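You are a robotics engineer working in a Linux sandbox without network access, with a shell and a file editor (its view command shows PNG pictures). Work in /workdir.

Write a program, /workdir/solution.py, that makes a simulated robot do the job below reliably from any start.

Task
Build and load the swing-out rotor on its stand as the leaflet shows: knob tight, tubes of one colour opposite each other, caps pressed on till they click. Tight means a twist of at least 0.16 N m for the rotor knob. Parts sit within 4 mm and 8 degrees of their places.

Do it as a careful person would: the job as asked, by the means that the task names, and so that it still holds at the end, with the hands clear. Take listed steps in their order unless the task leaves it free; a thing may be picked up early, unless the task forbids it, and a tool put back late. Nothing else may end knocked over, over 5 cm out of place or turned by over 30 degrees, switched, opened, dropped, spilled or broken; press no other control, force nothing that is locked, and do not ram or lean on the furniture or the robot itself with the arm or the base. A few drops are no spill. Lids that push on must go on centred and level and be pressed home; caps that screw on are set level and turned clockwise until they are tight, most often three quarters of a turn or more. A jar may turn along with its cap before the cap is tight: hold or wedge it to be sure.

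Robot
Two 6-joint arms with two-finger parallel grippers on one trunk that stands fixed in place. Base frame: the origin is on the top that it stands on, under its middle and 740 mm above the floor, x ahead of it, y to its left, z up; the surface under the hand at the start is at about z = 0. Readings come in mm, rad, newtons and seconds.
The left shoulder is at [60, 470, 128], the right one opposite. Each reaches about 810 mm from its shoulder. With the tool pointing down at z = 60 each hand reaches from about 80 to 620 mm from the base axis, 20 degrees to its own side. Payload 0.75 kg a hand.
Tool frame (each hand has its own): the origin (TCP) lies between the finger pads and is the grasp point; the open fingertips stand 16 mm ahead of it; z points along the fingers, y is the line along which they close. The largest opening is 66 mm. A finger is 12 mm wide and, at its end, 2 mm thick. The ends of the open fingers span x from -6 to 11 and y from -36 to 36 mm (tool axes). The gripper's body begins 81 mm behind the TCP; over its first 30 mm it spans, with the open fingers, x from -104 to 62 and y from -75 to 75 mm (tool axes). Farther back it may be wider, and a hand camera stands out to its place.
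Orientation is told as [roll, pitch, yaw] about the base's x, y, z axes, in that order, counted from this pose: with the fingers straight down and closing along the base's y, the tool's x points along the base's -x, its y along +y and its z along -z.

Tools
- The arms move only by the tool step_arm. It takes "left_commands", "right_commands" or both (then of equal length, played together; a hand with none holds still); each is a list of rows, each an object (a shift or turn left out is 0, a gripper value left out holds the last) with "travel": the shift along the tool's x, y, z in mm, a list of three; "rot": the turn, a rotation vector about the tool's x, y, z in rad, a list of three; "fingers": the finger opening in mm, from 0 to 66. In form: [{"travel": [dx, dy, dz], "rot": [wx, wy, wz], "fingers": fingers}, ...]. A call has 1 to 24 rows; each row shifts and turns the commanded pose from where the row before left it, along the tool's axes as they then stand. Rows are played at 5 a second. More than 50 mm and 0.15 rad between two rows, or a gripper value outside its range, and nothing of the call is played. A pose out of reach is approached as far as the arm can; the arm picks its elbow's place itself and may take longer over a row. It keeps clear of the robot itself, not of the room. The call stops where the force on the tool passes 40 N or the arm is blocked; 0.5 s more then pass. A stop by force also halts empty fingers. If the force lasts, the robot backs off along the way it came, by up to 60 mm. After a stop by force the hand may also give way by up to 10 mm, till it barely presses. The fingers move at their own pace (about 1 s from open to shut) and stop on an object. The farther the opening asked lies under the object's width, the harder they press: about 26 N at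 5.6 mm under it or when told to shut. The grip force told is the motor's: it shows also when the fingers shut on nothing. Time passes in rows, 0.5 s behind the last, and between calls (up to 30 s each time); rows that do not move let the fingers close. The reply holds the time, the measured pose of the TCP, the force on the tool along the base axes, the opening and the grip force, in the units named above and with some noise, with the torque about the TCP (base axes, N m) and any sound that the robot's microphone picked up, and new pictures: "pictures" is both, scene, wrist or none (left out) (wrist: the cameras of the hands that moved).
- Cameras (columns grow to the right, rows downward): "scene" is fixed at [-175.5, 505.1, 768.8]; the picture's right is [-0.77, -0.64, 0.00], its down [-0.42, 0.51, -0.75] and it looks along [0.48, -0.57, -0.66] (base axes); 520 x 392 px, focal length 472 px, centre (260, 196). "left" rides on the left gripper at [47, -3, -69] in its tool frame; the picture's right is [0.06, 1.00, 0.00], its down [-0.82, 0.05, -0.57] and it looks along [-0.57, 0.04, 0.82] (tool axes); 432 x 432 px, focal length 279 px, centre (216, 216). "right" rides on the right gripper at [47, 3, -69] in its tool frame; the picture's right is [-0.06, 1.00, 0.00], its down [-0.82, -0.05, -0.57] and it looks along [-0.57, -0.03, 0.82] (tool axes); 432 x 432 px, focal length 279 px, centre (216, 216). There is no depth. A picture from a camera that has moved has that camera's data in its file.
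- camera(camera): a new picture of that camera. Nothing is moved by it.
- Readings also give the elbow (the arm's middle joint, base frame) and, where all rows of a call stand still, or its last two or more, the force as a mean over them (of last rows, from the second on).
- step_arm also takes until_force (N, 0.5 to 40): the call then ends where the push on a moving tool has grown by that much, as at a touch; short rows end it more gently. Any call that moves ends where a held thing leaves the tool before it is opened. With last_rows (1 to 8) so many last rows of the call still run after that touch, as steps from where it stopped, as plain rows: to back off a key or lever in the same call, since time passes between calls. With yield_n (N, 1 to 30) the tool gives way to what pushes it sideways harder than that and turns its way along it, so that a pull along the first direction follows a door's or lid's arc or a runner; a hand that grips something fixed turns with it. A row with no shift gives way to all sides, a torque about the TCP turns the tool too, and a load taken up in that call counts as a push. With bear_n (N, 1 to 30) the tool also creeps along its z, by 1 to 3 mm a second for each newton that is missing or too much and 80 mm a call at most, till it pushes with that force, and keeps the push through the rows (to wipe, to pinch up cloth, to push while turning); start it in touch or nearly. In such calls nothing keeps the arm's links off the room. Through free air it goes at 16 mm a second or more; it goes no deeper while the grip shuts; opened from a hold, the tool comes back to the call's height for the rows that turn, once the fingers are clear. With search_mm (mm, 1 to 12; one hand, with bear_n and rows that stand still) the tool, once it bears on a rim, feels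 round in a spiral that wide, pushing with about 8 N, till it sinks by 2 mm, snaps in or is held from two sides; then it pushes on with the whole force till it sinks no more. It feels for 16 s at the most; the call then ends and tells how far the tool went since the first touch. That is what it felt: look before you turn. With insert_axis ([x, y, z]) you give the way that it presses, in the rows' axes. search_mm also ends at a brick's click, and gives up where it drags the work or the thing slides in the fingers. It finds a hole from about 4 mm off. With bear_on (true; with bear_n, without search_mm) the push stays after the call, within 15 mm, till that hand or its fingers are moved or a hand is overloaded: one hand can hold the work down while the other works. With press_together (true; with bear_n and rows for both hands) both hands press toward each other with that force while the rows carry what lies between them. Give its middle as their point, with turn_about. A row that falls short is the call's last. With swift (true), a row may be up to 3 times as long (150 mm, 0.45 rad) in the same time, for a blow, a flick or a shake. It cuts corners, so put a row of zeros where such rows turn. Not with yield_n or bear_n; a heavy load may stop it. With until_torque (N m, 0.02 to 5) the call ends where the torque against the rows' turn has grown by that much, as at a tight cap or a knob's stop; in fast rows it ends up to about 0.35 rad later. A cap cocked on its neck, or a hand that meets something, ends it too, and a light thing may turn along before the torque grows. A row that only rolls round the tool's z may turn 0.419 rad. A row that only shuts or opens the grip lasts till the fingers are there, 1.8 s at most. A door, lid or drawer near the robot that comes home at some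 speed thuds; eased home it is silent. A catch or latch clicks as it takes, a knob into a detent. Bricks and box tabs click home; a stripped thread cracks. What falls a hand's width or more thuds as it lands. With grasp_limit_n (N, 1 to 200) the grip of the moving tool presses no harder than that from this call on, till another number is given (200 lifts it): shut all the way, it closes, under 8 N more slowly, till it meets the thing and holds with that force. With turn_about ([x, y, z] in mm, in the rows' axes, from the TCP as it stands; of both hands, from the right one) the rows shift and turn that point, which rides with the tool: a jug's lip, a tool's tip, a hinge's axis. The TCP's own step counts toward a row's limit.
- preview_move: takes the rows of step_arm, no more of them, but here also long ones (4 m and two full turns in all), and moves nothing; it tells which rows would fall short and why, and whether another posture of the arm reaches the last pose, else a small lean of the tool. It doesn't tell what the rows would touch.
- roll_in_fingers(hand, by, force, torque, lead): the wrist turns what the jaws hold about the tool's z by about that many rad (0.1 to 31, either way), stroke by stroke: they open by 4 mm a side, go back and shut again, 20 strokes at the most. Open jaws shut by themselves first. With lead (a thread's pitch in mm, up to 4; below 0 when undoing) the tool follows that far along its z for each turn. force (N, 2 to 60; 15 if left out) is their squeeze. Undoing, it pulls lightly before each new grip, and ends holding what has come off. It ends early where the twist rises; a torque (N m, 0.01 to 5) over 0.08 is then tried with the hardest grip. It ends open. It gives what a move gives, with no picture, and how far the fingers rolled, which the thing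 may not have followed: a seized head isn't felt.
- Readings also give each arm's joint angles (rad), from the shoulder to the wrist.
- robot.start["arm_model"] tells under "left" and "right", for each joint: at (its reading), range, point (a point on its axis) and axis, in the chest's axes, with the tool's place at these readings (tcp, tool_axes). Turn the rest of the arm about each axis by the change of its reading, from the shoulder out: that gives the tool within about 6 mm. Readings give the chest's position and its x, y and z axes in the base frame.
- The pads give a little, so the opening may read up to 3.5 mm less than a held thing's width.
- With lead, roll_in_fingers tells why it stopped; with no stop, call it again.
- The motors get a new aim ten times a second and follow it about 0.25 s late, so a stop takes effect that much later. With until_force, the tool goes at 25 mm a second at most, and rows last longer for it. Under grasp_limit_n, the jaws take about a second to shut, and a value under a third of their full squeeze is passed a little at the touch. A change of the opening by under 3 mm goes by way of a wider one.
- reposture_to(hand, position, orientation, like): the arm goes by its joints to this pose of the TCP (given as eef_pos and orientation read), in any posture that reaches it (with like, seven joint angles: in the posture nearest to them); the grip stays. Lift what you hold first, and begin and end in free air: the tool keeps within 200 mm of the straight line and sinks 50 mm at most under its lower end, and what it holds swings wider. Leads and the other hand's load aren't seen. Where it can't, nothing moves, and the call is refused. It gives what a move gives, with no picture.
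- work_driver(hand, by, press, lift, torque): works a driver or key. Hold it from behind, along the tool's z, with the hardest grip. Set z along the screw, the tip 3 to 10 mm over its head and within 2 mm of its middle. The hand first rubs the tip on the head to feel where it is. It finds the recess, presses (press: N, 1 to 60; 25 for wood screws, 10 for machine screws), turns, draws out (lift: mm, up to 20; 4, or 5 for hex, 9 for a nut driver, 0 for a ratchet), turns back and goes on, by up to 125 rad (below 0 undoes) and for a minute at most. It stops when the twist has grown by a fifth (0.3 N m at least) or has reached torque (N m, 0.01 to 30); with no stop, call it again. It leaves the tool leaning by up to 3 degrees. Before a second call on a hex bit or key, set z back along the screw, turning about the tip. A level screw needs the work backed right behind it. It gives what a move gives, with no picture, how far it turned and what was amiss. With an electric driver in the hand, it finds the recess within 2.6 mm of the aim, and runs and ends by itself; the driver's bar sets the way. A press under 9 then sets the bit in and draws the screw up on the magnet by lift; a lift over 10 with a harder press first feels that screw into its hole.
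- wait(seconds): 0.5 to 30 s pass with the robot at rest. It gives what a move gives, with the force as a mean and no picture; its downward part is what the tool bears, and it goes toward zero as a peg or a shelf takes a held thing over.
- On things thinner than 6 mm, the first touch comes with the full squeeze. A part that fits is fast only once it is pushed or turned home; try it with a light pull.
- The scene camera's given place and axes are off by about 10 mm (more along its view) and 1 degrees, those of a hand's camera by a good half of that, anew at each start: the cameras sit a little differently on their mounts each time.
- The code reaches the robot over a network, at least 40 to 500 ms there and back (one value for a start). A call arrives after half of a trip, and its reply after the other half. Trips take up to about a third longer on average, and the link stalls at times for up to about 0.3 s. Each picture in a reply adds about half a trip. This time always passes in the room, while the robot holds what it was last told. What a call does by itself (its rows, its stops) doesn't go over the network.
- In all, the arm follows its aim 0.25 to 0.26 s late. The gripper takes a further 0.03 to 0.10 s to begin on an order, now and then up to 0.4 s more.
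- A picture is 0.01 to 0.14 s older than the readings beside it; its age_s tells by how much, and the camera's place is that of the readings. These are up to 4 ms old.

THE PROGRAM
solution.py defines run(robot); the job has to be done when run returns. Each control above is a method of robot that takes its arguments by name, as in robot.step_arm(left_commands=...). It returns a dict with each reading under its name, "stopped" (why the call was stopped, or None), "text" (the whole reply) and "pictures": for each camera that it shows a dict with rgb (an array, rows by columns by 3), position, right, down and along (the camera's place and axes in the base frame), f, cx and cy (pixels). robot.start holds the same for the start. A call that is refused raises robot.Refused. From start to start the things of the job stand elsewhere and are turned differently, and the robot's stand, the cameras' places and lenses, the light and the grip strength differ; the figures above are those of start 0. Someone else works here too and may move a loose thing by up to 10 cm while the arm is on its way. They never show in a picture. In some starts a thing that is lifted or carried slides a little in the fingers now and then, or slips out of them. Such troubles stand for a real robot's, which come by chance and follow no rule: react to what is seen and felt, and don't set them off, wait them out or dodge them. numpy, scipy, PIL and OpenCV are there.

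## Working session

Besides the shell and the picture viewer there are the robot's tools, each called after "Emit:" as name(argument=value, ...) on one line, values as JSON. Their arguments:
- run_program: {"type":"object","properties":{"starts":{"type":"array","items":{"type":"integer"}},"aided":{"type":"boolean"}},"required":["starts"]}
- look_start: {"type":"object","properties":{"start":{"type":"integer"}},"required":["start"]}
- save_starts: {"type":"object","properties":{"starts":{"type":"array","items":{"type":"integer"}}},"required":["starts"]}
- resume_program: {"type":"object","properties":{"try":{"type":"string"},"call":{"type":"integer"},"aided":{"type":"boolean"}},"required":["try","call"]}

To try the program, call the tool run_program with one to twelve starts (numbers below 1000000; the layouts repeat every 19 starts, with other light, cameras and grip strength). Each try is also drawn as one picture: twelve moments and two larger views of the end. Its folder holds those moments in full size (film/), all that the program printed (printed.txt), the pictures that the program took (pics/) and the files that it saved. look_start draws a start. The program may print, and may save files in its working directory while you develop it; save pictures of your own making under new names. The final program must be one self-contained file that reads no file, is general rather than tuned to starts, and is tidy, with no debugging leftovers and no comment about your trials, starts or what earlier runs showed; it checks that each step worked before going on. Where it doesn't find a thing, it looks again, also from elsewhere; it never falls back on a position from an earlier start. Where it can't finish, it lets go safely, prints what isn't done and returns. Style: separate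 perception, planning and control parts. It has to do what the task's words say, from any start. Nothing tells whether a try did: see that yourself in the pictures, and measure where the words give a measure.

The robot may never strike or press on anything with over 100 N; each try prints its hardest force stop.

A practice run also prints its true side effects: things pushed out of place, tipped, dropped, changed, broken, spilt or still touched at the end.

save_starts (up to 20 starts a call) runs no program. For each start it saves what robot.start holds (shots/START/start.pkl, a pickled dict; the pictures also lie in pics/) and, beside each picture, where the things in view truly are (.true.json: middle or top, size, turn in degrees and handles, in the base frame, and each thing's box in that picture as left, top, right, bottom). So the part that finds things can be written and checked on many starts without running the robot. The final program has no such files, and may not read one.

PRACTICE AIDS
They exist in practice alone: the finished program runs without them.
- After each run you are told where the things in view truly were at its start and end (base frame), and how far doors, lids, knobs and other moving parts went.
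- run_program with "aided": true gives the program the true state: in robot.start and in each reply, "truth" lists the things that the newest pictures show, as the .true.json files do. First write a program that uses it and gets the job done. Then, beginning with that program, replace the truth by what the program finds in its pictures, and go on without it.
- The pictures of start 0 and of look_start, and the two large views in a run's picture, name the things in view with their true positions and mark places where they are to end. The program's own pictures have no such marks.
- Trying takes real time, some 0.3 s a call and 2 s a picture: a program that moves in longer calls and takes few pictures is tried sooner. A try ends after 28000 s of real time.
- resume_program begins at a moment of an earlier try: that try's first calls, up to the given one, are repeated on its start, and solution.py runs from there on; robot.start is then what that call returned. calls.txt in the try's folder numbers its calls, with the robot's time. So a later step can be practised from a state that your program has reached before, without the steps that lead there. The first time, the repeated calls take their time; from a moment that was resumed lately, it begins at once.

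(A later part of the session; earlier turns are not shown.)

```bash
cd /workdir && cat src/30_views.py src/35_fitting.py src/45_search.py
```

```text
# ======================================================================================
# Perception: pictures
# ======================================================================================

class ArmModel:
    """Where an arm and its camera truly are, given its joint readings."""

    # Spread of the joint offsets, the shoulder's pose and the camera's mount.
    SPREAD = np.r_[0.01, 0.01, 0.01, 0.04, 0.04, 0.05,
                   1.5, 1.5, 1.0, 0.007, 0.007, 0.0001,
                   5.0, 5.0, 8.0, 0.012, 0.012, 0.012]

    def __init__(self, start, side):
        self.side = side
        self.readings = Readings(start, side)
        camera = start["pictures"][side]
        axes = Rotation.from_matrix(np.column_stack([camera["right"], camera["down"], camera["along"]]))
        self.told_mount = inverse(self.readings.tool(start)) @ make_pose(axes.as_matrix(), camera["position"])
        self.set_errors(np.zeros(len(self.SPREAD)))
        self.table_colour = np.ones(3)

    def with_errors(self, errors):
        chain = Chain(nudge(self.readings.chain.shoulder, errors[6:12]), errors[:6])
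        return chain, nudge(self.told_mount, errors[12:])

    def set_errors(self, errors):
        self.errors = errors
        self.chain, self.mount = self.with_errors(errors)

    def camera_slopes(self, joints):
        """How the camera's pose changes with each error, for a stack of postures."""
        cameras = self.chain.tool(joints) @ self.mount
        slopes = []
        for step in np.diag(self.SPREAD * 1e-3):
            chain, mount = self.with_errors(self.errors + step)
            moved = chain.tool(joints) @ mount
            spin = Rotation.from_matrix(moved[:, :3, :3] @ cameras[:, :3, :3].transpose(0, 2, 1))
            slopes.append(np.c_[(moved - cameras)[:, :3, 3], spin.as_rotvec()] / step.sum())
        return np.stack(slopes, axis=-1)


# Colours by their brightness, warmth and redness, each as a log ratio to the table's colour.
COLOURS = {
    "table": lambda light, warm, red: (light > -0.9) & (np.abs(warm) < 0.1),
    "milky": lambda light, warm, red: (light > -0.6) & (warm > 0.04) & (warm < 0.18),
    "grey": lambda light, warm, red: (light > -0.6) & (warm > 0.14) & (warm < 0.4),
    "dark": lambda light, warm, red: (light < -0.7) & (np.abs(warm) < 0.4),
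    "black": lambda light, warm, red: (light < np.where(warm > 0.15, 0.0, -0.7)) & (np.abs(warm) < 0.4),
    "yellow": lambda light, warm, red: (warm > 0.45) & (red < 0.5),
    "red": lambda light, warm, red: red > 0.6,
    "blue": lambda light, warm, red: warm < -0.3,
}


def finger_corners(opening):
    """The corners of both fingers in tool axes."""
    sections = [(16, -1, 8, 0, 2), (0, -7, 12, 0, 9), (-20, -16, 19, 1, 17), (-48, -28, 28, 3, 24), (-62, -28, 28, 3, 24)]
    finger = np.array([(x, opening / 2 + y, z) for z, *sizes in sections for x in sizes[:2] for y in sizes[2:]])
    return finger, finger * [1, -1, 1]


def read_pixels(image, pixels):
    column = np.clip(pixels[..., 0] + 0.5, 0, image.shape[1] - 1).astype(int)
    row = np.clip(pixels[..., 1] + 0.5, 0, image.shape[0] - 1).astype(int)
    return image[row, column]


class View:
    """One picture of a hand camera, with the posture that it was taken in."""

    JITTER = np.array([0.15, 0.15, 0.15, 0.0005, 0.0005, 0.0005])

    def __init__(self, model, reply):
        picture = reply["pictures"][model.side]
        self.model = model
        self.rgb = np.ascontiguousarray(picture["rgb"], dtype=np.uint8)
        self.smooth = cv2.GaussianBlur(self.rgb.astype(np.float32), (0, 0), 0.6)
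        self.grain = 1.0 + 1.5 * np.percentile(norm(np.diff(self.smooth[:200], axis=1)), 40)
        self.focal = picture["f"]
        self.centre = np.array([picture["cx"], picture["cy"]]) - 0.5
        self.joints = model.readings.joints(reply)
        self.opening = reply[model.side + "_gripper_width"]
        self.jitter = np.zeros(6)
        self.screens = []  # things that blocked the sight at that moment only
        self.place()

    def place(self):
        """Brings the camera's pose up to date with the arm model."""
        self.camera = nudge(self.model.chain.tool(self.joints) @ self.model.mount, self.jitter)
        self.tool = self.camera @ inverse(self.model.mount)
        self.eye = self.camera[:3, 3]
        self.open_sight = np.zeros(self.rgb.shape[:2], np.uint8)
        self.open_sight[3:-3, 3:-3] = 1
        for corners in finger_corners(self.opening):
            hull = cv2.convexHull(np.round(self.project(apply(self.tool, corners))[0]).astype(np.int32))
            cv2.fillConvexPoly(self.open_sight, hull, 0)
            cv2.polylines(self.open_sight, [hull], True, 0, 9)

    @cached_property
    def edge_fields(self):
        """Each pixel's edge direction, sharp and blurred, as cosine and sine of the doubled angle in per cent."""
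        fields = []
        for blur in (0.9, 2.2):
            image = cv2.GaussianBlur(self.smooth, (0, 0), blur)
            slope = (cv2.Sobel(image, -1, 1, 0) + 1j * cv2.Sobel(image, -1, 0, 1)) * (0.5 + blur) / 8
            doubled = np.sum(slope**2, axis=-1)
            strength = np.abs(doubled).astype(np.float32)
            rivals = cv2.GaussianBlur(strength, (0, 0), 2 * blur)
            doubled *= 100 / (strength + 0.2 * rivals + self.grain**2)
            fields.append(np.dstack([doubled.real, doubled.imag]).round().astype(np.int8))
        return fields

    def has_colour(self, pixels, colour):
        red, green, blue = np.moveaxis(np.log(read_pixels(self.smooth, pixels) / self.model.table_colour + 0.05), -1, 0)
        return COLOURS[colour](green, red - blue, red - green)

    def project(self, points):
        """Pixels and depths of points."""
        local = (points - self.eye) @ self.camera[:3, :3]
        depth = local[..., 2]
        return local[..., :2] / np.maximum(depth, 1.0)[..., None] * self.focal + self.centre, depth

    def shows(self, pixels):
        return read_pixels(self.open_sight, pixels) > 0

    def rays(self, pixels):
        flat = (np.asarray(pixels, float) - self.centre) / self.focal
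        return unit(np.concatenate([flat, np.ones_like(flat[..., :1])], axis=-1) @ self.camera[:3, :3].T)

    def pixel_slopes(self, points):
        """How each point's pixel moves with the point (n x 2 x 3)."""
        axes = self.camera[:3, :3].T
        local = (points - self.eye) @ axes.T
        depth = np.maximum(local[:, 2], 1.0)[:, None, None]
        return self.focal / depth * (axes[:2] - local[:, :2, None] / depth * axes[2])


def nudge_slopes(point_slopes, levers):
    """Turns slopes by a point's place into slopes by the nudge of the body that carries it."""
    levers = levers.reshape(levers.shape[:1] + (1,) * (point_slopes.ndim - 2) + (3,))
    return np.concatenate([point_slopes, np.cross(levers, point_slopes)], axis=-1)


# ======================================================================================
# Perception: fitting a part's outline to the edges in pictures
# ======================================================================================

@dataclass
class Match:
    points: np.ndarray
    slopes: np.ndarray  # how each weighted offset changes as its point moves
    offsets: np.ndarray
    hits: float


@dataclass
class Fit:
    pose: np.ndarray
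    support: float  # the share of the outline in view that lies on edges
    evidence: int  # how many outline points were in view
    doubt: np.ndarray  # the standard deviation of each of the six ways to move


def in_the_way(part, others, view):
    """The things that may stand between a camera and a part."""
    eye, along = view.eye, part.middle - view.eye
    found = list(view.screens)
    for other in others:
        share = np.clip((other.middle - eye) @ along / (along @ along), 0, 1)
        if other is not part and other.shape.opaque and norm(eye + share * along - other.middle) < other.size + part.size * share:
            found.append(other)
    return found


def visible_outline(shape, pose, view, screens):
    """A part's edge points that a view shows, with their pixels and normals."""
    edges = carry_edges(pose, shape.outline(apply(inverse(pose), view.eye)))
    points = edges[:, :3]
    pixels, depth = view.project(points)
    along = view.project(points + edges[:, 3:])[0] - pixels
    seen = view.shows(pixels) & (depth > 20) & (norm(along) * depth > 0.2 * view.focal)
    for screen in screens:
        seen &= ~screen.hides(points, view.eye)
    return points[seen], pixels[seen], unit(along[seen, ::-1] * [1, -1])


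def edge_offsets(view, pixels, normals, reach):
    """How far along each normal the likeliest edge lies, and how clear it is (0 to 1)."""
    steps = np.arange(-math.ceil(reach) - 1.5, math.ceil(reach) + 1.6, 0.5)
    across = pixels[:, None] + steps[:, None] * normals[:, None]
    profile = sum(cv2.remap(view.smooth, np.float32(across + aside * normals[:, None, ::-1] * [1, -1]), None,
                            cv2.INTER_CUBIC, borderMode=cv2.BORDER_REPLICATE) for aside in (-1.5, 0, 1.5)) / 3
    slope = norm(profile[:, 2:] - profile[:, :-2])
    before, here, after = slope[:, :-2], slope[:, 1:-1], slope[:, 2:]
    offsets = steps[2:-2] + 0.25 * (after - before) / np.maximum(2 * here - before - after, 1e-6)
    clarity = np.where((here > before) & (here >= after), here**2 / (here**2 + view.grain**2), 0)
    best = np.argmax(clarity * here**0.25 * np.exp(-(steps[2:-2] / reach) ** 2), axis=1)
    rows = np.arange(len(pixels))
    return np.clip(offsets[rows, best], -reach, reach), clarity[rows, best]


def match_outline(shape, pose, view, screens, slack):
    """Pairs the outline of a part, which may be off by slack mm, with the edges in one view."""
    points, pixels, normals = visible_outline(shape, pose, view, screens)
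    if len(points) == 0:
        return Match(points, points, np.zeros(0), 0.0)
    scale = view.focal / np.median(norm(points - view.eye))
    reach = max(slack * scale, 1.5 + 0.5 * scale)
    offsets, clarity = edge_offsets(view, pixels, normals, reach)
    weight = np.sqrt(clarity) / (1 + (offsets / (0.35 * reach)) ** 2) / (0.8 + 0.4 * scale)
    slopes = np.einsum("ni,nij->nj", normals * weight[:, None], view.pixel_slopes(points))
    return Match(points, slopes, offsets * weight, clarity @ np.exp(-(offsets / (0.9 + 0.3 * scale)) ** 2))


def fit_part(part, views, others, spread, pivot=None, slack=4.0):
    """Refines a part's pose. It may shift and turn by about spread, in the axes of the pivot."""
    pivot = part.pose if pivot is None else pivot
    carried = inverse(pivot) @ part.pose
    screens = [in_the_way(part, others, view) for view in views]
    firmness = np.diag(1 / np.maximum(spread, 1e-5) ** 2)
    motion, pose = np.zeros(6), part.pose
    for share in (1, 1, 0.7, 0.5, 0.3, 0.15, 0, 0):
        matrix, gradient = firmness.copy(), -firmness @ motion
        matches = [match_outline(part.shape, pose, view, own, share * slack) for view, own in zip(views, screens)]
        for match in matches:
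            slopes = nudge_slopes(match.slopes @ pivot[:3, :3], apply(inverse(pivot), match.points) - motion[:3])
            matrix += slopes.T @ slopes
            gradient += slopes.T @ match.offsets
        motion += np.linalg.solve(matrix, gradient)
        pose = pivot @ nudge(np.eye(4), motion) @ carried
    evidence = sum(len(match.points) for match in matches)
    return Fit(pose, sum(match.hits for match in matches) / max(evidence, 1), evidence, np.sqrt(np.diag(np.linalg.inv(matrix))))


def colour_agreement(part, views, others):
    """The share of a part's visible marks that have its colour."""
    marks, agreeing = apply(part.pose, part.shape.colour_points), []
    for view in views:
        pixels, depth = view.project(marks)
        seen = view.shows(pixels) & (depth > 20)
        for screen in in_the_way(part, others, view):
            seen &= ~screen.hides(marks, view.eye)
        agreeing += list(view.has_colour(pixels[seen], part.shape.colour))
    return np.mean(agreeing) if agreeing else 0.5


def views_of(part, views, most=8):
    """The views that show a part best."""
    showing = []
    for view in views:
        pixels, depth = view.project(apply(part.pose, part.shape.colour_points))
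        share = np.mean(view.shows(pixels) & (depth > 20))
        if share > 0.3:
            showing.append((norm(part.middle - view.eye) / share, view))
    return [view for _, view in sorted(showing, key=lambda entry: entry[0])[:most]]


# ======================================================================================
# Perception: finding the parts and the bounds of the room
# ======================================================================================

LOG = []  #dbg
RACK_FLOOR = 4.5
RACK_HOLES = np.array([(x, 0, 0) for x in (-63, -21, 21, 63)])
CONVINCING = 0.53  # the support from which a fit counts as a sighting


def table_grid(x_range, y_range, spacing=4.0):
    x, y = np.meshgrid(np.arange(*x_range, spacing), np.arange(*y_range, spacing), indexing="ij")
    return np.stack([x, y, np.zeros_like(x)], axis=-1)


def learn_table_colour(model, views):
    spots = table_grid((120, 400), (-450, 250), 10).reshape(-1, 3)
    samples = []
    for view in views:
        if view.model is model:
            pixels = view.project(spots)[0]
            samples.append(read_pixels(view.smooth, pixels)[view.shows(pixels)])
    model.table_colour = np.median(np.vstack(samples), axis=0)


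class Sight:
    """What a view can show beside and in front of the known things."""

    def __init__(self, view, known):
        self.view = view
        self.screens = [thing for thing in known if thing.shape in (LEAFLET, TRUNK)] + view.screens
        self.range = view.open_sight * np.uint16(700)
        for thing in sorted(known, key=lambda thing: -norm(thing.middle - view.eye)):
            if thing.shape.opaque and thing not in self.screens:
                for solid in thing.shape.solids:
                    pixels, depth = view.project(apply(thing.pose, solid.corners))
                    if depth.min() > 20:
                        cv2.fillConvexPoly(self.range, cv2.convexHull(np.int32(pixels.round())), int(depth.mean()))

    def rows(self, points):
        """Which of these points lie in or near the picture, with nothing large before them."""
        view = self.view
        pixels, depth = view.project(points)
        rows = np.flatnonzero((depth > 40) & (depth < 700) & (np.abs(pixels - view.centre).max(axis=1) < 1.1 * view.centre[0]))
        for screen in self.screens:
            rows = rows[~screen.hides(points[rows], view.eye)]
        return rows

    def shows(self, pixels, depth):
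        return depth < read_pixels(self.range, pixels)


def colour_share(points, colour, sights):
    """For each row of points, the share of their sightings that have the colour."""
    agreeing, seen = np.zeros(len(points)), np.zeros(len(points))
    for sight in sights:
        rows = sight.rows(points.mean(axis=1))
        pixels, depth = sight.view.project(points[rows])
        shown = sight.shows(pixels, depth)
        agreeing[rows] += np.mean(shown & sight.view.has_colour(pixels, colour), axis=1)
        seen[rows] += np.mean(shown, axis=1)
    return agreeing / (seen + 0.2)


def edge_score(shape, poses, sights):
    """For each of many poses, how well the edges in the views follow a rough outline."""
    turns_freely = shape is not ROTOR
    up = poses[0, 2, :3]
    eye = [230, 0, shape.height / 2 + 300 * up[2]] if turns_freely else 1000 * up
    edges = shape.outline(np.array(eye))
    edges = edges[::1 + len(edges) // 70]
    total, seen = np.zeros(len(poses)), np.zeros(len(poses))
    for sight in sights:
        view, rows = sight.view, sight.rows(apply(poses, [[0, 0, shape.height / 2]])[:, 0])
        facing = poses[rows]
        if turns_freely:
            toward = np.einsum("ni,nij->nj", view.eye - facing[:, :3, 3], facing[:, :3, :3])
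            facing = facing @ turn("z", np.arctan2(toward[:, 1], toward[:, 0]))
        pixels, depth = view.project(apply(facing, edges[:, :3]))
        along = unit(view.project(apply(facing, edges[:, :3] + edges[:, 3:]))[0] - pixels) @ [1, -1j]
        sharp, blurred = (read_pixels(field, pixels) @ [0.01, 0.01j] for field in view.edge_fields)
        shown = sight.shows(pixels, depth)
        total[rows] -= np.mean(shown * np.real(np.where(depth > 190, sharp, blurred) * along**2), axis=1)
        seen[rows] += np.mean(shown, axis=1)
    return total / (seen + 0.5)


def resting_poses(shape, posture):
    """The ways in which a part can rest with its middle over the origin."""
    if posture == "lying":
        return turn("z", np.arange(0, 180, 10) * DEG) @ shift(-shape.height / 2, 0, shape.radius) @ turn("y", math.pi / 2)
    spins = turn("z", np.arange(0, 90, 5 if shape is ROTOR else 90) * DEG)
    if posture == "inverted":
        return spins @ shift(z=shape.height) @ turn("y", math.pi)
    return spins @ shift(z=RACK_FLOOR if shape in TUBES else 0)


def ranked_variants(part, variants, views, others):
    """Several poses of a part, those first whose outline the views bear out best."""
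    screens = [in_the_way(part, others, view) for view in views]

    def merit(pose):
        matches = [match_outline(part.shape, pose, view, own, 0) for view, own in zip(views, screens)]
        return sum(match.hits - 0.4 * len(match.points) for match in matches)

    return sorted(variants, key=merit, reverse=True)


def best_variant(part, variants, views, others):
    return ranked_variants(part, variants, views, others)[0]


def fit_resting(part, views, others, slack=5.0, level=0.5):
    """Fits a part that rests on the table or in the rack; level is the doubt about the table's height."""
    lying = abs(part.pose[2, 2]) < 0.7
    wobble = 0.04 if part.shape in TUBES else 0.02 if lying else 0
    spread = [10, 10, level, wobble, wobble, 0.2 if lying or part.shape.period else 0]
    return fit_part(part, views, others, spread, shift(*part.middle), slack)


def settle_guess(part, views, others, level):
    """Takes a roughly found part to its exact pose, with the right end up and the right spin."""
    views = views_of(part, views)
    fit = fit_resting(part, views, others, level=level)
    variants = [np.eye(4)]
    if part.shape in (BUCKET, STAND):
        variants = list(turn("z", np.arange(0, part.shape.period, 3 * DEG)))
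    if abs(part.pose[2, 2]) < 0.7:
        variants += [shift(z=part.shape.height) @ turn("x", math.pi) @ spin for spin in variants]
    if len(variants) == 1 or fit.support < 0.35:
        return fit
    part.pose = best_variant(part, [fit.pose @ variant for variant in variants], views, others)
    return fit_resting(part, views, others, 2.0, level)


def search(shape, posture, spots, views, known, most, level=0.5):
    """Looks for parts of one kind over spots of the table; returns them, the surest first."""
    rests = resting_poses(shape, posture)
    core = apply(rests[0], [[0, 0, shape.height / 2]])
    for other in known:
        if not (shape in TUBES and other.shape is RACK):
            spots = spots[other.distance(spots + core) > min(shape.radius, 20) - 4]
    sights = [Sight(view, known) for view in views]
    if len(rests) > 1 and shape not in TUBES:
        spots = spots[colour_share(spots[:, None] + core, shape.colour, sights) > 0.5]
    poses = []
    for rest in rests:
        share = colour_share(spots[:, None] + apply(rest, shape.colour_points), shape.colour, sights)
        likely = np.argsort(-share)[:min(np.sum(share > 0.35), 12000 // len(rests))]
        poses.append((shift(*spots[likely].T) @ rest, share[likely]))
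    poses, share = (np.concatenate(column) for column in zip(*poses))
    if len(poses) == 0:
        return []
    score = share * np.concatenate([edge_score(shape, poses[first:first + 1500], sights) for first in range(0, len(poses), 1500)])
    middles = apply(poses, [[0, 0, shape.height / 2]])[:, 0]
    fits = []
    for _ in range(most):
        best = score.argmax()
        if score[best] < 0.08:
            break
        fit = settle_guess(Part(shape, poses[best]), views, known, level)
        LOG.append((shape.name, posture, *Part(shape, fit.pose).middle.round().astype(int).tolist(), round(score[best], 2), round(share[best], 2), round(fit.support, 2), fit.evidence))  #dbg
        if fit.support > CONVINCING and fit.evidence > 25:
            fits.append((fit.support * share[best] * fit.evidence / (fit.evidence + 30), fit))
        score[norm(middles - middles[best]) < 1.5 * shape.radius] = 0
    return [Part(shape, fit.pose) for _, fit in sorted(fits, key=lambda entry: -entry[0])]


def find_leaflet(stand, landmarks, views):
    """The leaflet leans behind the stand and carries most of the landmarks."""
    printed = landmarks[(landmarks[:, 0] > stand.foot[0] + 60) & (np.abs(landmarks[:, 1] - stand.foot[1]) < 250)]
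    guess = shift(np.median(printed @ LEAFLET_SLANT[:3, 0]) / LEAFLET_SLANT[0, 0], stand.foot[1])
    fits = [fit_part(Part(LEAFLET, guess @ shift(y=aside)), views, [], [5, 30, 0, 0, 0, 0.05], slack=12)
            for aside in (-36, -18, 0, 18, 36)]
    return Part(LEAFLET, max(fits, key=lambda fit: fit.support).pose)


def find_walls(leaflet, views):
    """The walls behind the leaflet and to its right begin where the table's colour ends."""
    walls = []
    for heading, span in ((0, (-420, -230)), (-90, (-300, 60))):
        frame = leaflet.pose @ turn("z", heading * DEG)
        strips = table_grid((0, 800), span, 4)[:, ::4]
        share = colour_share(apply(frame, strips), "table", [Sight(view, [leaflet]) for view in views])
        walls.append(Part(WALL, frame @ shift(strips[np.argmax(np.cumsum(share - 0.35)), 0, 0])))
    return walls


def find_rack(tubes, views):
    """The rack, from the tubes that stand in it."""
    feet = np.array([tube.foot for tube in tubes]) * [1, 1, 0]
    poses = np.array([shift(*feet[0]) @ turn("z", angle * DEG) @ shift(*-hole) for angle in range(0, 180, 2) for hole in RACK_HOLES])
    misses = np.array([cdist(feet, holes).min(axis=1).max() for holes in apply(poses, RACK_HOLES)])
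    rack = Part(RACK, poses[misses.argmin()])
    views = views_of(rack, views)
    rack.pose = best_variant(rack, poses[misses < misses.min() + 2], views, tubes)
    rack.pose = fit_resting(rack, views, tubes).pose
    return rack
```

```bash
cd /workdir && cat src/48_scene.py; cat dev/lib.py dev/shim.py dev/ed.py build.sh
```

```text
# ======================================================================================
# Perception: keeping track of the table
# ======================================================================================

POSTURES = {ROTOR: ("upright",), COLLAR: ("upright", "lying"), **{shape: ("upright", "lying") for shape in TUBES}}
ALL_POSTURES = ("upright", "lying", "inverted")
NEIGHBOUR_PATCH = Shape("neighbour's patch", 1, 3000, 80, [Block((-1000, 440, 0), (1000, 1000, 80))], [], "grey", [], opaque=False)
PLAY = {ROTOR: turn("z", np.arange(-8, 9) * DEG),
        BUCKET: shift(*np.meshgrid([0, -2, 2, -4, 4, -6, 6], [0, -1.7, 1.7])).reshape(-1, 4, 4)}


def sits_right(pose, place):
    """Whether a part in this pose is in its place, or rests there waiting to be fastened."""
    offset = Part(place.shape, pose).top - Part(place.shape, place.pose).top
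    unfastened_rise = {KNOB: 6, CAP: 2}.get(place.shape, 0)
    return norm(offset[:2]) < 5.5 and -3.5 < offset[2] < 3.5 + unfastened_rise and lean(pose) < 6 * DEG


class Scene:
    """What is known of the table."""

    KINDS = (ADAPTER, BUCKET, ROTOR, *TUBES, COLLAR, KNOB, CAP)

    def __init__(self, models):
        self.models = models
        self.things = [Part(TRUNK, np.eye(4))]
        self.stand = None
        self.spots = table_grid((-70, 720), (-760, 420)).reshape(-1, 3)  # where parts are looked for
        self.floor = self.spots  # where parts may be put down

    def all_of(self, *shapes):
        return [thing for thing in self.things if thing.shape in shapes]

    def loose(self, *shapes):
        return [part for part in self.all_of(*shapes or self.KINDS) if part.seat is None]

    def mounted(self, *shapes):
        return [part for part in self.all_of(*shapes) if part.seat or part is self.stand]

    def missing(self):
        return [shape for shape in self.KINDS if len(self.all_of(shape)) < shape.number]

    def unfastened(self):
        return [part for part in self.mounted(KNOB, CAP) if not part.fastened]

    def rotor_skew(self):
        """How far the rotor stands turned from the middle of its play on the stand."""
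        return wrap(bearing(self.mounted(ROTOR)[0].pose[:, 0]) - bearing(self.stand.pose[:, 0]), STAND.period)

    def places(self, step):
        """All places that a step of the leaflet has so far."""
        shapes, carrier, offsets = step
        places = []
        for seat in self.mounted(carrier):
            quarter = round((bearing(seat.foot - self.stand.foot) - wrap(bearing(self.stand.pose[:, 0]), STAND.period)) / STAND.period)
            places += [Place(shapes[quarter % len(shapes)], seat, offset) for offset in offsets]
        return places

    def open_places(self):
        """The empty places of the first step of the leaflet that has any."""
        for step in LEAFLET_STEPS:
            places = [place for place in self.places(step)
                      if all(norm(part.foot - place.pose[:3, 3]) > 30 for part in self.mounted(place.shape))]
            if places:
                return places
        return []

    def place_of(self, part):
        places = [place for step in LEAFLET_STEPS for place in self.places(step) if place.shape is part.shape]
        return min(places, key=lambda place: norm(place.pose[:3, 3] - part.foot))

    def riders(self, part):
        return [thing for thing in self.things if thing.seat is part]

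    def move(self, part, pose):
        """Gives a part a new pose and takes along what is mounted on it."""
        for rider in self.riders(part):
            self.move(rider, pose @ inverse(part.pose) @ rider.pose)
        part.pose = pose

    def learn(self, views):
        """Calibrates the arms and finds the room and the parts in a first round of pictures."""
        landmarks = Landmarks(views)
        calibrate(self.models, views, [landmarks], (20, 10, 5, 3, 2, 1, 1, 0.7, 0.5, 0.5))
        for model in self.models:
            learn_table_colour(model, views)
        stands = search(STAND, "upright", self.spots, views, self.things, 3, level=5)
        if not stands:
            raise Trouble("the stand was not found")
        self.stand = stands[0]
        leaflet = find_leaflet(self.stand, landmarks.sure_points(), views)
        walls = find_walls(leaflet, views)
        self.things += [self.stand, leaflet, *walls, Part(NEIGHBOUR_PATCH, shift(y=self.stand.foot[1]))]
        for shapes, level in ((self.KINDS[:3], 5), (self.KINDS, 0.5)):
            self.find(shapes, views, ["upright"], level)
            standing = self.all_of(STAND, ROTOR, BUCKET, ADAPTER, COLLAR, KNOB)
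            calibrate(self.models, views, [landmarks, Outlines(views, standing, self.things)], (3, 2, 1, 0.5, 0.5))
        leaflet.pose = find_leaflet(self.stand, landmarks.sure_points(), views).pose
        for wall, refound in zip(walls, find_walls(leaflet, views)):
            wall.pose = refound.pose
        self.update(views)
        spots, sights = self.spots[self.spots[:, 0] > 60][::3], [Sight(view, [leaflet]) for view in views]
        self.floor = spots[colour_share(spots[:, None] + ring(25, 0, 6)[:, :3], "table", sights) > 0.45]

    def update(self, views):
        """Forgets the loose parts that are gone from their places, and looks for all that are missing."""
        for part in self.loose():
            fit = self.fit_loose(part, views_of(part, views))
            if fit.support > CONVINCING - 0.05:
                part.pose = fit.pose
            elif fit.evidence > 25:
                note('gone', part.shape.name, part.middle, fit.support, fit.evidence)  #dbg
                self.things.remove(part)
        for rotor in self.mounted(ROTOR):
            self.refit_mounted(rotor, views_of(rotor, views))
        for shape in self.KINDS:
            for place in self.open_places():
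                part, place = Part(shape, place.pose), place if place.shape is shape else place.lent_to(shape)
                if place and shape in self.missing() and self.settle_on(part, place, views_of(part, views), CONVINCING):
                    self.things.append(part)
        self.find(self.KINDS, views)

    def find(self, shapes, views, postures=ALL_POSTURES, level=0.5):
        """Adds the missing parts that the views show on the table."""
        for posture, shape in itertools.product(postures, shapes):
            wanted = shape.number - len(self.all_of(shape))
            if wanted and posture in POSTURES.get(shape, ALL_POSTURES):
                self.things += search(shape, posture, self.spots, views, self.things, wanted + 2, level)[:wanted]
        racked = [tube for tube in self.loose(*TUBES) if lean(tube.pose) < 0.5 and not tube.perched]
        if any(all(rack.distance(tube.foot) > 0 for rack in self.all_of(RACK)) for tube in racked) or len(racked) == 4:
            self.things[:] = [thing for thing in self.things if thing.shape is not RACK] + [find_rack(racked, views)]

    def unseen_floor(self, views):
        """The free spots of the table that too few of the views show."""
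        spots = self.spots[::23] + [0, 0, 20]
        spots = spots[np.min([thing.distance(spots) for thing in self.things], axis=0) > 12]
        sightings = np.zeros(len(spots))
        for view in views:
            sight = Sight(view, self.things)
            rows = sight.rows(spots)
            sightings[rows] += sight.shows(*view.project(spots[rows]))
        return spots[sightings < 3]

    def fit_loose(self, part, views):
        if part.perched:
            return fit_part(part, views, self.things, [4, 4, 2, 0.05, 0.05, 0.1], shift(*part.middle), 5)
        fit = fit_resting(part, views, self.things, 6)
        if part.shape is BUCKET and fit.support > 0.35:
            others = [thing for thing in self.things if thing is not part]
            spun = best_variant(part, fit.pose @ turn("z", np.arange(-90, 90, 3) * DEG), views, others)
            fit = max(fit, fit_resting(Part(BUCKET, spun), views, others, 1), key=lambda fit: fit.support)
        return fit

    def vanished(self, views):
        """The loose parts whose places these views show empty."""
        fits = [(part, self.fit_loose(part, views)) for part in self.loose()]
        return [part for part, fit in fits if fit.evidence > 40 and fit.support < 0.22]

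    def fit_held(self, part, tool, views):
        """Fits a part in the fingers, where it may have slid down, spun, or swung about the pinch."""
        pinch = tool @ shift(*PINCH_POINT)
        others = [thing for thing in self.things if thing is not part]

        def fit_from(guess, slack=4.0):
            return fit_part(Part(part.shape, guess), views, others, [2, 0.7, 2, 0.02, 0.1, 0.03], pinch, slack)

        def merit(fit):
            return fit.support + 0.25 * part.shape.opaque * colour_agreement(Part(part.shape, fit.pose), views, others)

        slips = [shift(z=-slide) @ pinch @ turn("y", swing * DEG) @ inverse(pinch) @ part.pose
                 for slide in (-6, -3, 0, 3, 6, 9, 12, 16) for swing in (0, -3, 3, -6, 6, -10, 10, -15, 15, -21, 21, -28, 28)]
        steady = fit_from(part.pose)
        slipped = max(map(fit_from, ranked_variants(part, slips, views, others)[:4]), key=merit)
        fit = slipped if merit(slipped) > merit(steady) + 0.06 and slipped.support > steady.support else steady
        if part.shape.period:
            fit = fit_from(best_variant(part, fit.pose @ turn("z", np.arange(-24, 25, 2) * DEG), views, others), 1.0)
        return fit

    def refit_mounted(self, part, views):
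        """Follows a mounted part, and the parts that carry it, within their play."""
        if part.seat not in (None, self.stand):
            self.refit_mounted(part.seat, views)
        others = [thing for thing in self.things if thing is not part]
        guess = Part(part.shape, best_variant(part, part.pose @ PLAY.get(part.shape, np.eye(4)[None]), views, others))
        spread = [1, 1, 0.3, 0, 0, 0.02 * (part.shape.period > 0)]
        fit = fit_part(guess, views, others, spread, shift(*guess.top), 3.0)
        note('  seat', part.shape.name, difference(fit.pose, part.pose) * U6, fit.support, fit.evidence)  #dbg
        if fit.support > CONVINCING and fit.evidence > 25:
            self.move(part, fit.pose)

    def sighting_at(self, place, views, others):
        """The best fit of a part in a place, or perched above it."""
        part = Part(place.shape, place.pose)
        raised = best_variant(part, shift(z=np.arange(0, 42, 3)) @ part.pose, views, others)
        home, perched = (fit_part(Part(part.shape, guess), views, others, [2, 2, 4, 0.03, 0.03, 0.05], shift(*part.top), 5)
                         for guess in (part.pose, raised))
        fit = perched if perched.support > home.support + 0.1 else home
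        note(' SETTLE', part.shape.name, Part(part.shape, fit.pose).top - part.top, lean(fit.pose) / DEG, fit.support, fit.evidence); snap('done', views[:2], part.shape, fit.pose, others)  #dbg
        return fit

    def settle_on(self, part, place, views, least_support):
        """Looks for a part at a place. If it is seen, it gets its pose and, if it sits right, its seat."""
        self.refit_mounted(place.seat, views)
        others = [thing for thing in self.things if thing is not part]
        fit = self.sighting_at(place, views, others)
        if fit.support < least_support or fit.evidence < 15:
            return False
        if part.shape in TUBES and colour_agreement(Part(part.shape, fit.pose), views, others) < 0.4:
            return False
        part.seat = place.seat if sits_right(fit.pose, place) and not place.stopover else None
        part.pose = levelled(fit.pose, part.shape.height) if sits_right(fit.pose, place) else fit.pose
        return True

    def askew(self, views):
        """The mounted parts that these views show out of their places."""
        parts = []
        for part in self.mounted(ROTOR, KNOB, BUCKET, CAP):
            self.refit_mounted(part.seat, views)
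            fit = self.sighting_at(self.place_of(part), views, [thing for thing in self.things if thing is not part])
            if fit.support < 0.35 or not sits_right(fit.pose, self.place_of(part)):
                parts.append(part)
        return parts


import sys,glob,pickle,time,os
os.chdir('/workdir');sys.path[:0]=['dev','.','exp']
from log import readlog;from mont import mont
for f in sorted(glob.glob('src/*.py')): exec(compile(open(f).read(),f,'exec'))
np.set_printoptions(suppress=True,linewidth=200,precision=2)
def survey(st,cal=True):
    L=readlog(f'00[78]_start{st}');start=L[0][2]
    M={s:ArmModel(start,s) for s in SIDES}
    V=[View(M[s],e[2]) for e in L[1:] for s in e[2]['pictures']]
    T={}
    for e in L:
        for t in e[2].get('truth') or []: T[(t['name'],tuple(t['centre']))]=t
    f=f'exp/c{st}.pkl';P=None
    if cal and os.path.exists(f):
        E,J,P=pickle.load(open(f,'rb'))
        for s in SIDES:M[s].set_errors(E[s])
        for v,j in zip(V,J):v.jitter=j;v.place()
    elif cal:
        lm=Landmarks(V);calibrate(list(M.values()),V,[lm],(20,10,5,3,2,1,1,.7,.5,.5,.5));P=lm.sure_points();pickle.dump(({s:M[s].errors for s in SIDES},[v.jitter for v in V],P),open(f,'wb'))
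    for m in M.values(): learn_table_colour(m,V)
    return M,V,P,list(T.values())
NAME={'rotor':ROTOR,'brass collar':COLLAR,'rotor knob':KNOB,'rotor bucket':BUCKET,'tube adapter':ADAPTER,'red sample tube':TUBES[1],'blue sample tube':TUBES[0],'bucket cap':CAP}
def true_parts(T): return [Part(NAME[t['name']],shift(*t['centre'][:2],t['foot_top_z'][0])@turn('z',t['yaw']*DEG)) for t in T if t['tilt']<10]
def crop(v,parts,others=(),c=None,half=None,size=240,gam=.7,rot=False):
    p=parts[0];uv,d=v.project(p.middle if c is None else np.array(c,float));h=(half or p.size*1.15)*v.focal/d;k=size/2/h
    A=np.array([[k,0,size/2-k*uv[0]],[0,k,size/2-k*uv[1]]])
    im=cv2.warpAffine(v.rgb,A,(size,size),flags=cv2.INTER_CUBIC);im=(255*(im/255.)**gam).astype(np.uint8)
    for p,col in zip(parts,[(255,0,0),(0,255,0),(255,0,255),(0,255,255)]*9):
        for q in visible_outline(p.shape,p.pose,v,in_the_way(p,others,v))[1]: cv2.circle(im,tuple(np.round((A@np.r_[q,1])*16).astype(int).tolist()),12,col,-1,cv2.LINE_AA,4)
    return im[::-1,::-1].copy()
def full(v,parts,others=(),k=1.5,gam=.7):
    im=cv2.resize(v.rgb,None,fx=k,fy=k,interpolation=cv2.INTER_CUBIC);im=(255*(im/255.)**gam).astype(np.uint8)
    for p,col in zip(parts,[(255,0,0),(0,255,0),(255,0,255),(0,255,255)]*9):
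        for q in visible_outline(p.shape,p.pose,v,in_the_way(p,others,v))[1]: cv2.circle(im,tuple(np.round(((q+.5)*k-.5)*16).astype(int).tolist()),12,col,-1,cv2.LINE_AA,4)
    return im[::-1,::-1].copy()
def show(ims,cols,f='v/m.jpg'): mont(ims,f,cols,1)
SH={s.name:s for s in (STAND,ROTOR,COLLAR,KNOB,BUCKET,ADAPTER,CAP,RACK,LEAFLET,WALL,TRUNK)+TUBES}
class Fake:
    def __init__(s,st): s.start=pickle.load(open(f'shots/{st}/start.pkl','rb'))
def world(st):
    E,J,K=pickle.load(open(f'exp/k{st}.pkl','rb'));r=Fake(st);A=[Arm(r,s) for s in SIDES]
    for a in A: a.model.set_errors(E[a.side])
    return A,[Part(SH[n],p) for n,p in K]+[Part(TRUNK,np.eye(4))]
U6=np.array([1,1,1,1/DEG,1/DEG,1/DEG])
def note(*a): print(*a)
def snap(*a): pass
def state(run,n=None,L=None):
    L=L or readlog(run);f=open(glob.glob(f'runs/{run}')[0]+'/state.pkl','rb');S={}
    try:
        while n is None or S.get('n')!=n: S.update(pickle.load(f))
    except EOFError: pass
    S['start']=L[0][2];s=open('dev/shim.py').read();exec(s[s.index('def _restore'):s.index('_T0=_time')],globals())
    class R: start=dict(L[S['n']][2])
    j=_restore(R(),S);j.L=L;j.n=S['n'];return j
def views_at(j,*calls): return [View(a.model,j.L[c][2]) for c in calls for a in j.arms if a.side in j.L[c][2]['pictures']]
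import re
def events(run,what,kind='held'):
    """(call, k) of each such note while a part matching `what` is handled"""
    cur='';out=[];k=0
    for l in open(f'runs/{run}/printed.txt'):
        m=re.match(r'\[(\d+) \d+s\] +(\S+) (.*)',l)
        if not m: continue
        if m.group(2)=='TAKE': cur=m.group(3);k=0
        elif m.group(2)==kind and re.match(what,cur): out.append((int(m.group(1)),k));k+=1
    return out
def hitcrop(v,p,others,size=380,c=None,half=None):
    uv,d=v.project(p.middle if c is None else np.array(c,float));h=min((half or p.size*1.15)*v.focal/d,216);uv=np.clip(uv,h,432-h);k=size/2/h
    A=np.array([[k,0,size/2-k*uv[0]],[0,k,size/2-k*uv[1]]]);im=cv2.warpAffine(v.rgb,A,(size,size),flags=cv2.INTER_CUBIC);im=(255*(im/255.)**.7).astype(np.uint8)
    pts,px,nr=visible_outline(p.shape,p.pose,v,in_the_way(p,others,v))
    if len(pts):
        sc=v.focal/np.median(norm(pts-v.eye));o,cl=edge_offsets(v,px,nr,1.5+.5*sc);g=cl*np.exp(-(o/(.9+.3*sc))**2)
        for q,w in zip(px,g): cv2.circle(im,tuple(np.round((A@np.r_[q,1])*16).astype(int).tolist()),22,(0,255,0) if w>.6 else (255,255,0) if w>.3 else (255,0,255),-1,cv2.LINE_AA,4)
    return im[::-1,::-1].copy()


# ---- development shim ----
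import pickle as _pk, time as _time, traceback as _tb, zlib as _z
class _Rec:
    def __init__(s,r):
        s._r=r;s.start=r.start;s.Refused=r.Refused;s.f=open('log.pkl','wb');s.n=0;s._dump('start',{},r.start)
    def _dump(s,name,kw,o):
        o=dict(o);P={}
        for k,p in (o.get('pictures') or {}).items():
            p=dict(p);p['rgb']=cv2.imencode('.webp',np.ascontiguousarray(p['rgb']),[cv2.IMWRITE_WEBP_QUALITY,101])[1];P[k]=p
        o['pictures']=P;_pk.dump((name,kw,o),s.f);s.f.flush()
    def __getattr__(s,name):
        def call(**kw):
            _checkpoint(s.n)
            try: o=getattr(s._r,name)(**kw)
            except s.Refused as e:
                print('  !! refused',name,e);raise
            s.n+=1;s._dump(name,kw,o);s.last=o
            ex=[l[:260] for l in o['text'].split('\n') if not l.startswith(('left_','right_','clock','chest','left joints','right joints','hardest','stops so'))]
            if ex: print('  !!',s.n,name,ex)
            return o
        return call
def note(*a):
    print(f'[{_REC.n} {_time.time()-_T0:.0f}s]',*[' '.join(f'{y:.1f}' for y in x.ravel()).join('()') if isinstance(x,np.ndarray) else f'{x:.2f}' if isinstance(x,float) else str(x).replace('np.float64','') for x in a])
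U6=np.array([1,1,1,1/DEG,1/DEG,1/DEG])
def snap(tag,views,shape,pose,others,size=256):
    if not views: return
    p=Part(shape,pose);R=[];others=[o for o in others if o.shape is not shape or norm(o.middle-p.middle)>15]
    for v in views:
        uv,d=v.project(p.middle);h=min(max(p.size*1.2,45)*v.focal/max(d,20),216);uv=np.clip(uv,h,432-h);k=size/2/h
        A=np.array([[k,0,size/2-k*uv[0]],[0,k,size/2-k*uv[1]]])
        im=cv2.warpAffine(v.rgb,A,(size,size),flags=cv2.INTER_CUBIC);im=(255*(im/255.)**.7).astype(np.uint8)
        for q in visible_outline(shape,pose,v,in_the_way(p,others,v))[1]: cv2.circle(im,tuple(np.round((A@np.r_[q,1])*16).astype(int).tolist()),12,(255,0,255),-1,cv2.LINE_AA,4)
        im=im[::-1,::-1,::-1].copy();cv2.putText(im,f'{_REC.n} {tag}',(2,size-4),0,.45,(0,255,255),1,cv2.LINE_AA);R.append(im)
    cv2.imwrite(f's{_REC.n:04}_{tag}_{shape.name[:3]}.jpg',np.vstack(R))
_JOB=None;_CK=open('state.pkl','wb');_floor=[None]
_init=Job.__init__
def _init2(s,r):
    global _JOB
    _init(s,r);_JOB=s
Job.__init__=_init2
def _checkpoint(n):
    j=_JOB
    if j is None or j.scene.stand is None: return
    ix=lambda p:j.scene.things.index(p) if p in j.scene.things else None
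    S=dict(n=n,things=[(p.shape.name,p.pose,ix(p.seat),{k:v for k,v in vars(p).items() if k not in('shape','pose','seat')}) for p in j.scene.things],
      arms=[dict(errors=a.model.errors,told=a.model.told_mount,colour=a.model.table_colour,terms=a.lags.terms,doubt=a.lags.doubt,load=ix(a.load),v={k:getattr(a,k) for k in('way','hold','command','command_known','relabel')}) for a in j.arms])
    if _floor[0] is not j.scene.floor: _floor[0]=j.scene.floor;S['floor']=j.scene.floor.astype(np.int16)
    _pk.dump(S,_CK);_CK.flush()
def _restore(robot,S):
    robot.n=S['n']
    robot.start.setdefault('arm_model',S['start']['arm_model'])
    st=robot.start;robot.start=S['start'];j=Job(robot);robot.start=st
    SH={s.name:s for s in list(globals().values())+list(TUBES) if isinstance(s,Shape)}
    j.scene.things[:]=[Part(SH[t[0]],t[1]) for t in S['things']]
    for p,t in zip(j.scene.things,S['things']): p.seat=None if t[2] is None else j.scene.things[t[2]];vars(p).update(t[3])
    j.scene.stand=j.scene.all_of(STAND)[0];j.scene.floor=S['floor']*1.
    for a,d in zip(j.arms,S['arms']):
        a.model.set_errors(d['errors']);a.model.table_colour=d['colour'];a.lags.terms=d['terms'];a.lags.doubt=d['doubt'];a.load=None if d['load'] is None else j.scene.things[d['load']];vars(a).update(d['v']);a._read(st)
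    return j
_T0=_time.time()
Job.MOST_TROUBLES=6
np.set_printoptions(suppress=True,linewidth=200)
_run=run
def run(robot):
    global _REC
    _REC=_Rec(robot)
    try: _run(_REC)
    except BaseException as e: print('CRASH',' < '.join(f'{f.name}:{f.lineno}' for f in _tb.extract_tb(e.__traceback__)[::-1]),repr(e))
    print('real',round(_time.time()-_T0),'cpu',round(_time.process_time()))
    print(' '*2600)
def sub(f,*pairs):
    import glob
    f=glob.glob(f'/workdir/src/{f}*')[0] if f.isdigit() else f
    s=open(f).read()
    for a,b in zip(pairs[::2],pairs[1::2]):
        assert a in s,(f,a);s=s.replace(a,b)
    open(f,'w').write(s)
def between(f,a,b,new):
    import glob
    f=glob.glob(f'/workdir/src/{f}*')[0] if f.isdigit() else f
    s=open(f).read();i=s.index(a);j=s.index(b,i+1) if b else len(s)
    open(f,'w').write(s[:i]+new+s[j:])
#!/bin/bash
cd /workdir
if [ "$1" = final ]; then cat src/*.py | grep -v '#dbg$' > solution.py; else cat src/*.py $1 dev/shim.py > solution.py; fi
python -m py_compile solution.py && wc -l solution.py
```

```bash
cd /workdir && grep -h TAKE runs/018*/printed.txt | awk '{for(i=1;i<=NF;i++) if($i=="cost") print $3, $(i+1)}' | sort | awk '{a[$1]=a[$1]" "$2} END{for(k in a) print k, a[k]}' | cut -c1-400; cat dev/dryplan.py; cat dev/sum.py; ls runs | tail -12; du -sh runs; df -h /workdir | tail -1
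```

```text
TAKE  1.08 1.08 1.08 1.09 1.09 1.09 1.09 1.09 1.10 1.11 1.11 1.12 1.12 1.12 1.13 1.13 1.13 1.13 1.14 1.14 1.15 1.15 1.15 1.15 1.15 1.16 1.16 1.16 1.16 1.16 1.16 1.16 1.16 1.16 1.16 1.17 1.17 1.17 1.17 1.17 1.17 1.17 1.17 1.18 1.18 1.18 1.19 1.19 1.19 1.20 1.20 1.21 1.21 1.21 1.22 1.22 1.22 1.23 1.23 1.23 1.23 1.23 1.23 1.25 1.25 1.25 1.25 1.25 1.26 1.26 1.26 1.27 1.27 1.27 1.30 1.31 1.31 1.31 1.33
exec(open('/workdir/dev/lib.py').read())
import re
def note(*a): pass
def first_stock(run):
    for l in open(glob.glob(f'runs/{run}')[0]+'/printed.txt'):
        m=re.match(r'\[(\d+) \d+s\] STOCK',l)
        if m: return int(m.group(1))
def dry(run):
    j=state(run,first_stock(run));P=j.planner;out=[];T=time.time();k=0
    while k<40:
        try: ws=[P.next_transfer(j.scene.open_places())] if j.scene.open_places() else []
        except Exception as e: out.append(repr(e));break
        if not ws: break
        for w in ws:
            k+=1;a=w.arm;h=P.partner(a);q=P.lookout(w);n=[]
            def go(arm,q):
                try: P.path(arm,q)
                except NoWay: n.append('X')
                arm.joints=q
            go(h,q if q is not None else h.model.chain.solve(station_pose(*PARKING[h.side])));S=a.model.chain.solve
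            go(a,S(w.part.pose@w.grasp@shift(z=-60)));a.joints=S(shift(z=lift_for(w.part))@w.part.pose@w.grasp);a.load=w.part;a.hold=inverse(w.grasp);a.opening=HANDLING[w.part.shape].width
            go(a,S(shift(z=w.hover)@w.goal@w.grasp));a.load=None;a.opening=66;a.joints=S(w.goal@w.grasp@shift(z=-60));w.part.pose=w.goal;w.part.seat=None if w.place.stopover else w.place.seat;w.part.fastened=True
            out.append(f"{w.part.shape.name[:2]}{'' if w.place.seat else '*'}{'' if not w.place.stopover else '>'}{a.side[0].upper()}{w.cost:.0f}{''.join(n)}{'!' if q is None else ''}")
    print(run,int(run.split('start')[1])%19,j.scene.stand.foot[:2].round(),' '.join(out),f'{time.time()-T:.0f}s',flush=True)
if __name__=='__main__':
    from multiprocessing import Pool
    runs=[os.path.basename(d) for p in sys.argv[1:] for d in sorted(glob.glob('runs/'+p))]
    Pool(2,maxtasksperchild=1).map(dry,[r for r in runs if first_stock(r)],1)
import sys,glob,re
for d in sorted(glob.glob(f'/workdir/runs/{sys.argv[1]}')):
    out=[];last=None;n=''
    for l in open(d+'/printed.txt'):
        l=l.rstrip();m=re.match(r'\[(\d+) \d+s\] (.*)',l)
        if m:
            n,t=m.groups()
            if t.startswith('TAKE'): out.append(t.split()[1][:3]+('*' if re.search(r' (-?0\.\d|[12]\d\.[058])\)$',t) and not re.search(r' 2[0-9]\.\d\)$',t) else ''))
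            elif re.match(r' ?(BLOCKED|gone|missing|no way|TROUBLE in|NB)',t): out.append(f'[{n} {t.strip()[:70]}]')
        elif '!!' in l:
            t=re.sub(r'stopped in row \d+ |; the commanded pose.*|step_arm |[\[\]\'"]|, approached as far as the arm can|hand','',l.strip()[3:])
            out.append('snap' if t.endswith('heard: snap') and len(t)<18 else '<'+t[:int(sys.argv[2]) if len(sys.argv)>2 else 60]+'>')
        elif l.strip(): out.append(f'{{{n} {l[:150]}}}')
    print(d.split('/')[-1],' '.join(out),'\n')
016_start35
017_start16
018_start38
018_start40
018_start42
018_start45
018_start46
018_start47
018_start50
018_start54
018_start55
018_start56
4.5G	runs
/dev/vda        252G  5.8G   76G   8% /
```

```bash
cd /workdir && grep -h TAKE runs/018*/printed.txt | awk '{for(i=1;i<=NF;i++) if($i=="cost") print $4, $(i+1)}' | sort -k1,1 -k2,2n | awk '{a[$1]=a[$1]" "sprintf("%.1f",$2)} END{for(k in a) print k, a[k]}' | cut -c1-400; export OMP_NUM_THREADS=1; timeout 500 python dev/dryplan.py '018_start4*' | cut -c1-400
```

```text
rotor  1.3 1.4 1.7 2.1 2.5 2.5 2.5 2.6 2.7 2.9 3.6
cap  1.1 1.1 1.1 1.1 1.1 1.1 1.1 1.1 1.1 1.1 1.2 1.2 1.2 1.2 1.2 1.2 1.2 1.2 1.2 1.2 1.2 1.2 1.2 1.3 1.3 1.3 1.4 1.4 1.4 1.5 1.6 1.6 1.7 1.9 2.0 2.2 2.4 2.8 7.2 7.2 7.2 7.2 7.4
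red  1.6 1.6 1.9 1.9 1.9 1.9 1.9 1.9 2.0 2.0 2.0 2.5 2.5 2.6 2.6 3.4 3.4 3.5
bucket  1.1 1.1 1.1 1.1 1.1 1.1 1.1 1.2 1.2 1.4 1.4 1.4 1.4 1.4 1.4 1.4 1.4 1.4 1.4 1.5 1.5 1.5 1.5 1.5 1.5 1.5 1.5 1.5 1.5 1.5 1.5 1.5 1.5 1.5 1.6 1.6 1.6 1.6 1.7 1.8 1.9 2.0 2.0 2.1 2.2 2.2 2.3 8.5 9.4 12.6 12.8 14.6 16.6
knob  1.1 1.1 1.1 1.2 1.2 1.2 1.2 1.2 1.2 1.2 1.2 1.2 1.3 1.3 1.3 1.4 1.4 1.5 1.5 1.9
adapter  1.1 1.1 1.1 1.1 1.1 1.2 1.2 1.2 1.2 1.2 1.2 1.2 1.2 1.2 1.2 1.2 1.2 1.2 1.2 1.2 1.2 1.2 1.2 1.2 1.3 1.3 1.3 1.3 1.3 1.4 1.4 1.4 1.4 1.4 1.7 1.7 2.0 2.2 2.5 5.0
collar  1.4 1.4 1.5 1.5 1.5 1.5 1.6 1.6 1.6 1.6 1.7 2.0 2.6 3.3
blue  1.5 1.5 1.5 1.6 1.7 1.8 1.9 2.0 2.0 2.5 2.5 2.5 2.5 2.6 2.6 2.7
018_start42 4 [ 297. -142.] bu*R1 ca*R1 bu*R8 roR2 coR1 knR1 buR1 buR1 buR1 buR1 adR1 adR1 adR1 adR1 reR2 blR1 blR1 reR2 caR2 caR1 caR1 NoWay('no cap was found') 83s
018_start40 2 [394. -90.] ad*R1 bu*R1 kn*R1 co*R2 roL3 coR2 knR1 buR2 buR2 buR1 buR1 adR2 adR1 adR1 adR1 reL3 blR2 blR3 reR3 caR2 caR1 caR1 caR1 85s
018_start45 7 [339. -89.] ad*R1! bu*R1 kn*R1! co*R2 roL3 coR1 knR1 buR2 buR2 buR1 buR1 adR1 adR1 adR1 adR1 re>L2 reR2 blL3 reL2 blR3 caR2 caR1 caR1 caR1 76s
018_start46 8 [299. -88.] bu*R1 ca*R1! co*R2 roR2 coR1 knR1 buR2 buR2 buR1 buR1 adR1 adR1 adR1 adR1 reL2 blR2 blR2 reR3 caR2 caR1 caR1 caR1 84s
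018_start47 9 [ 400. -142.] bu*R1 bu*R1 kn*R1 roR3 coR2 knR1 buR2 buR2 buR1 buR2 adR5 adR1 adR1 adR1 blR2 reR2 reR2 blR1 caR1 caR1 caR1 caR1 65s
```

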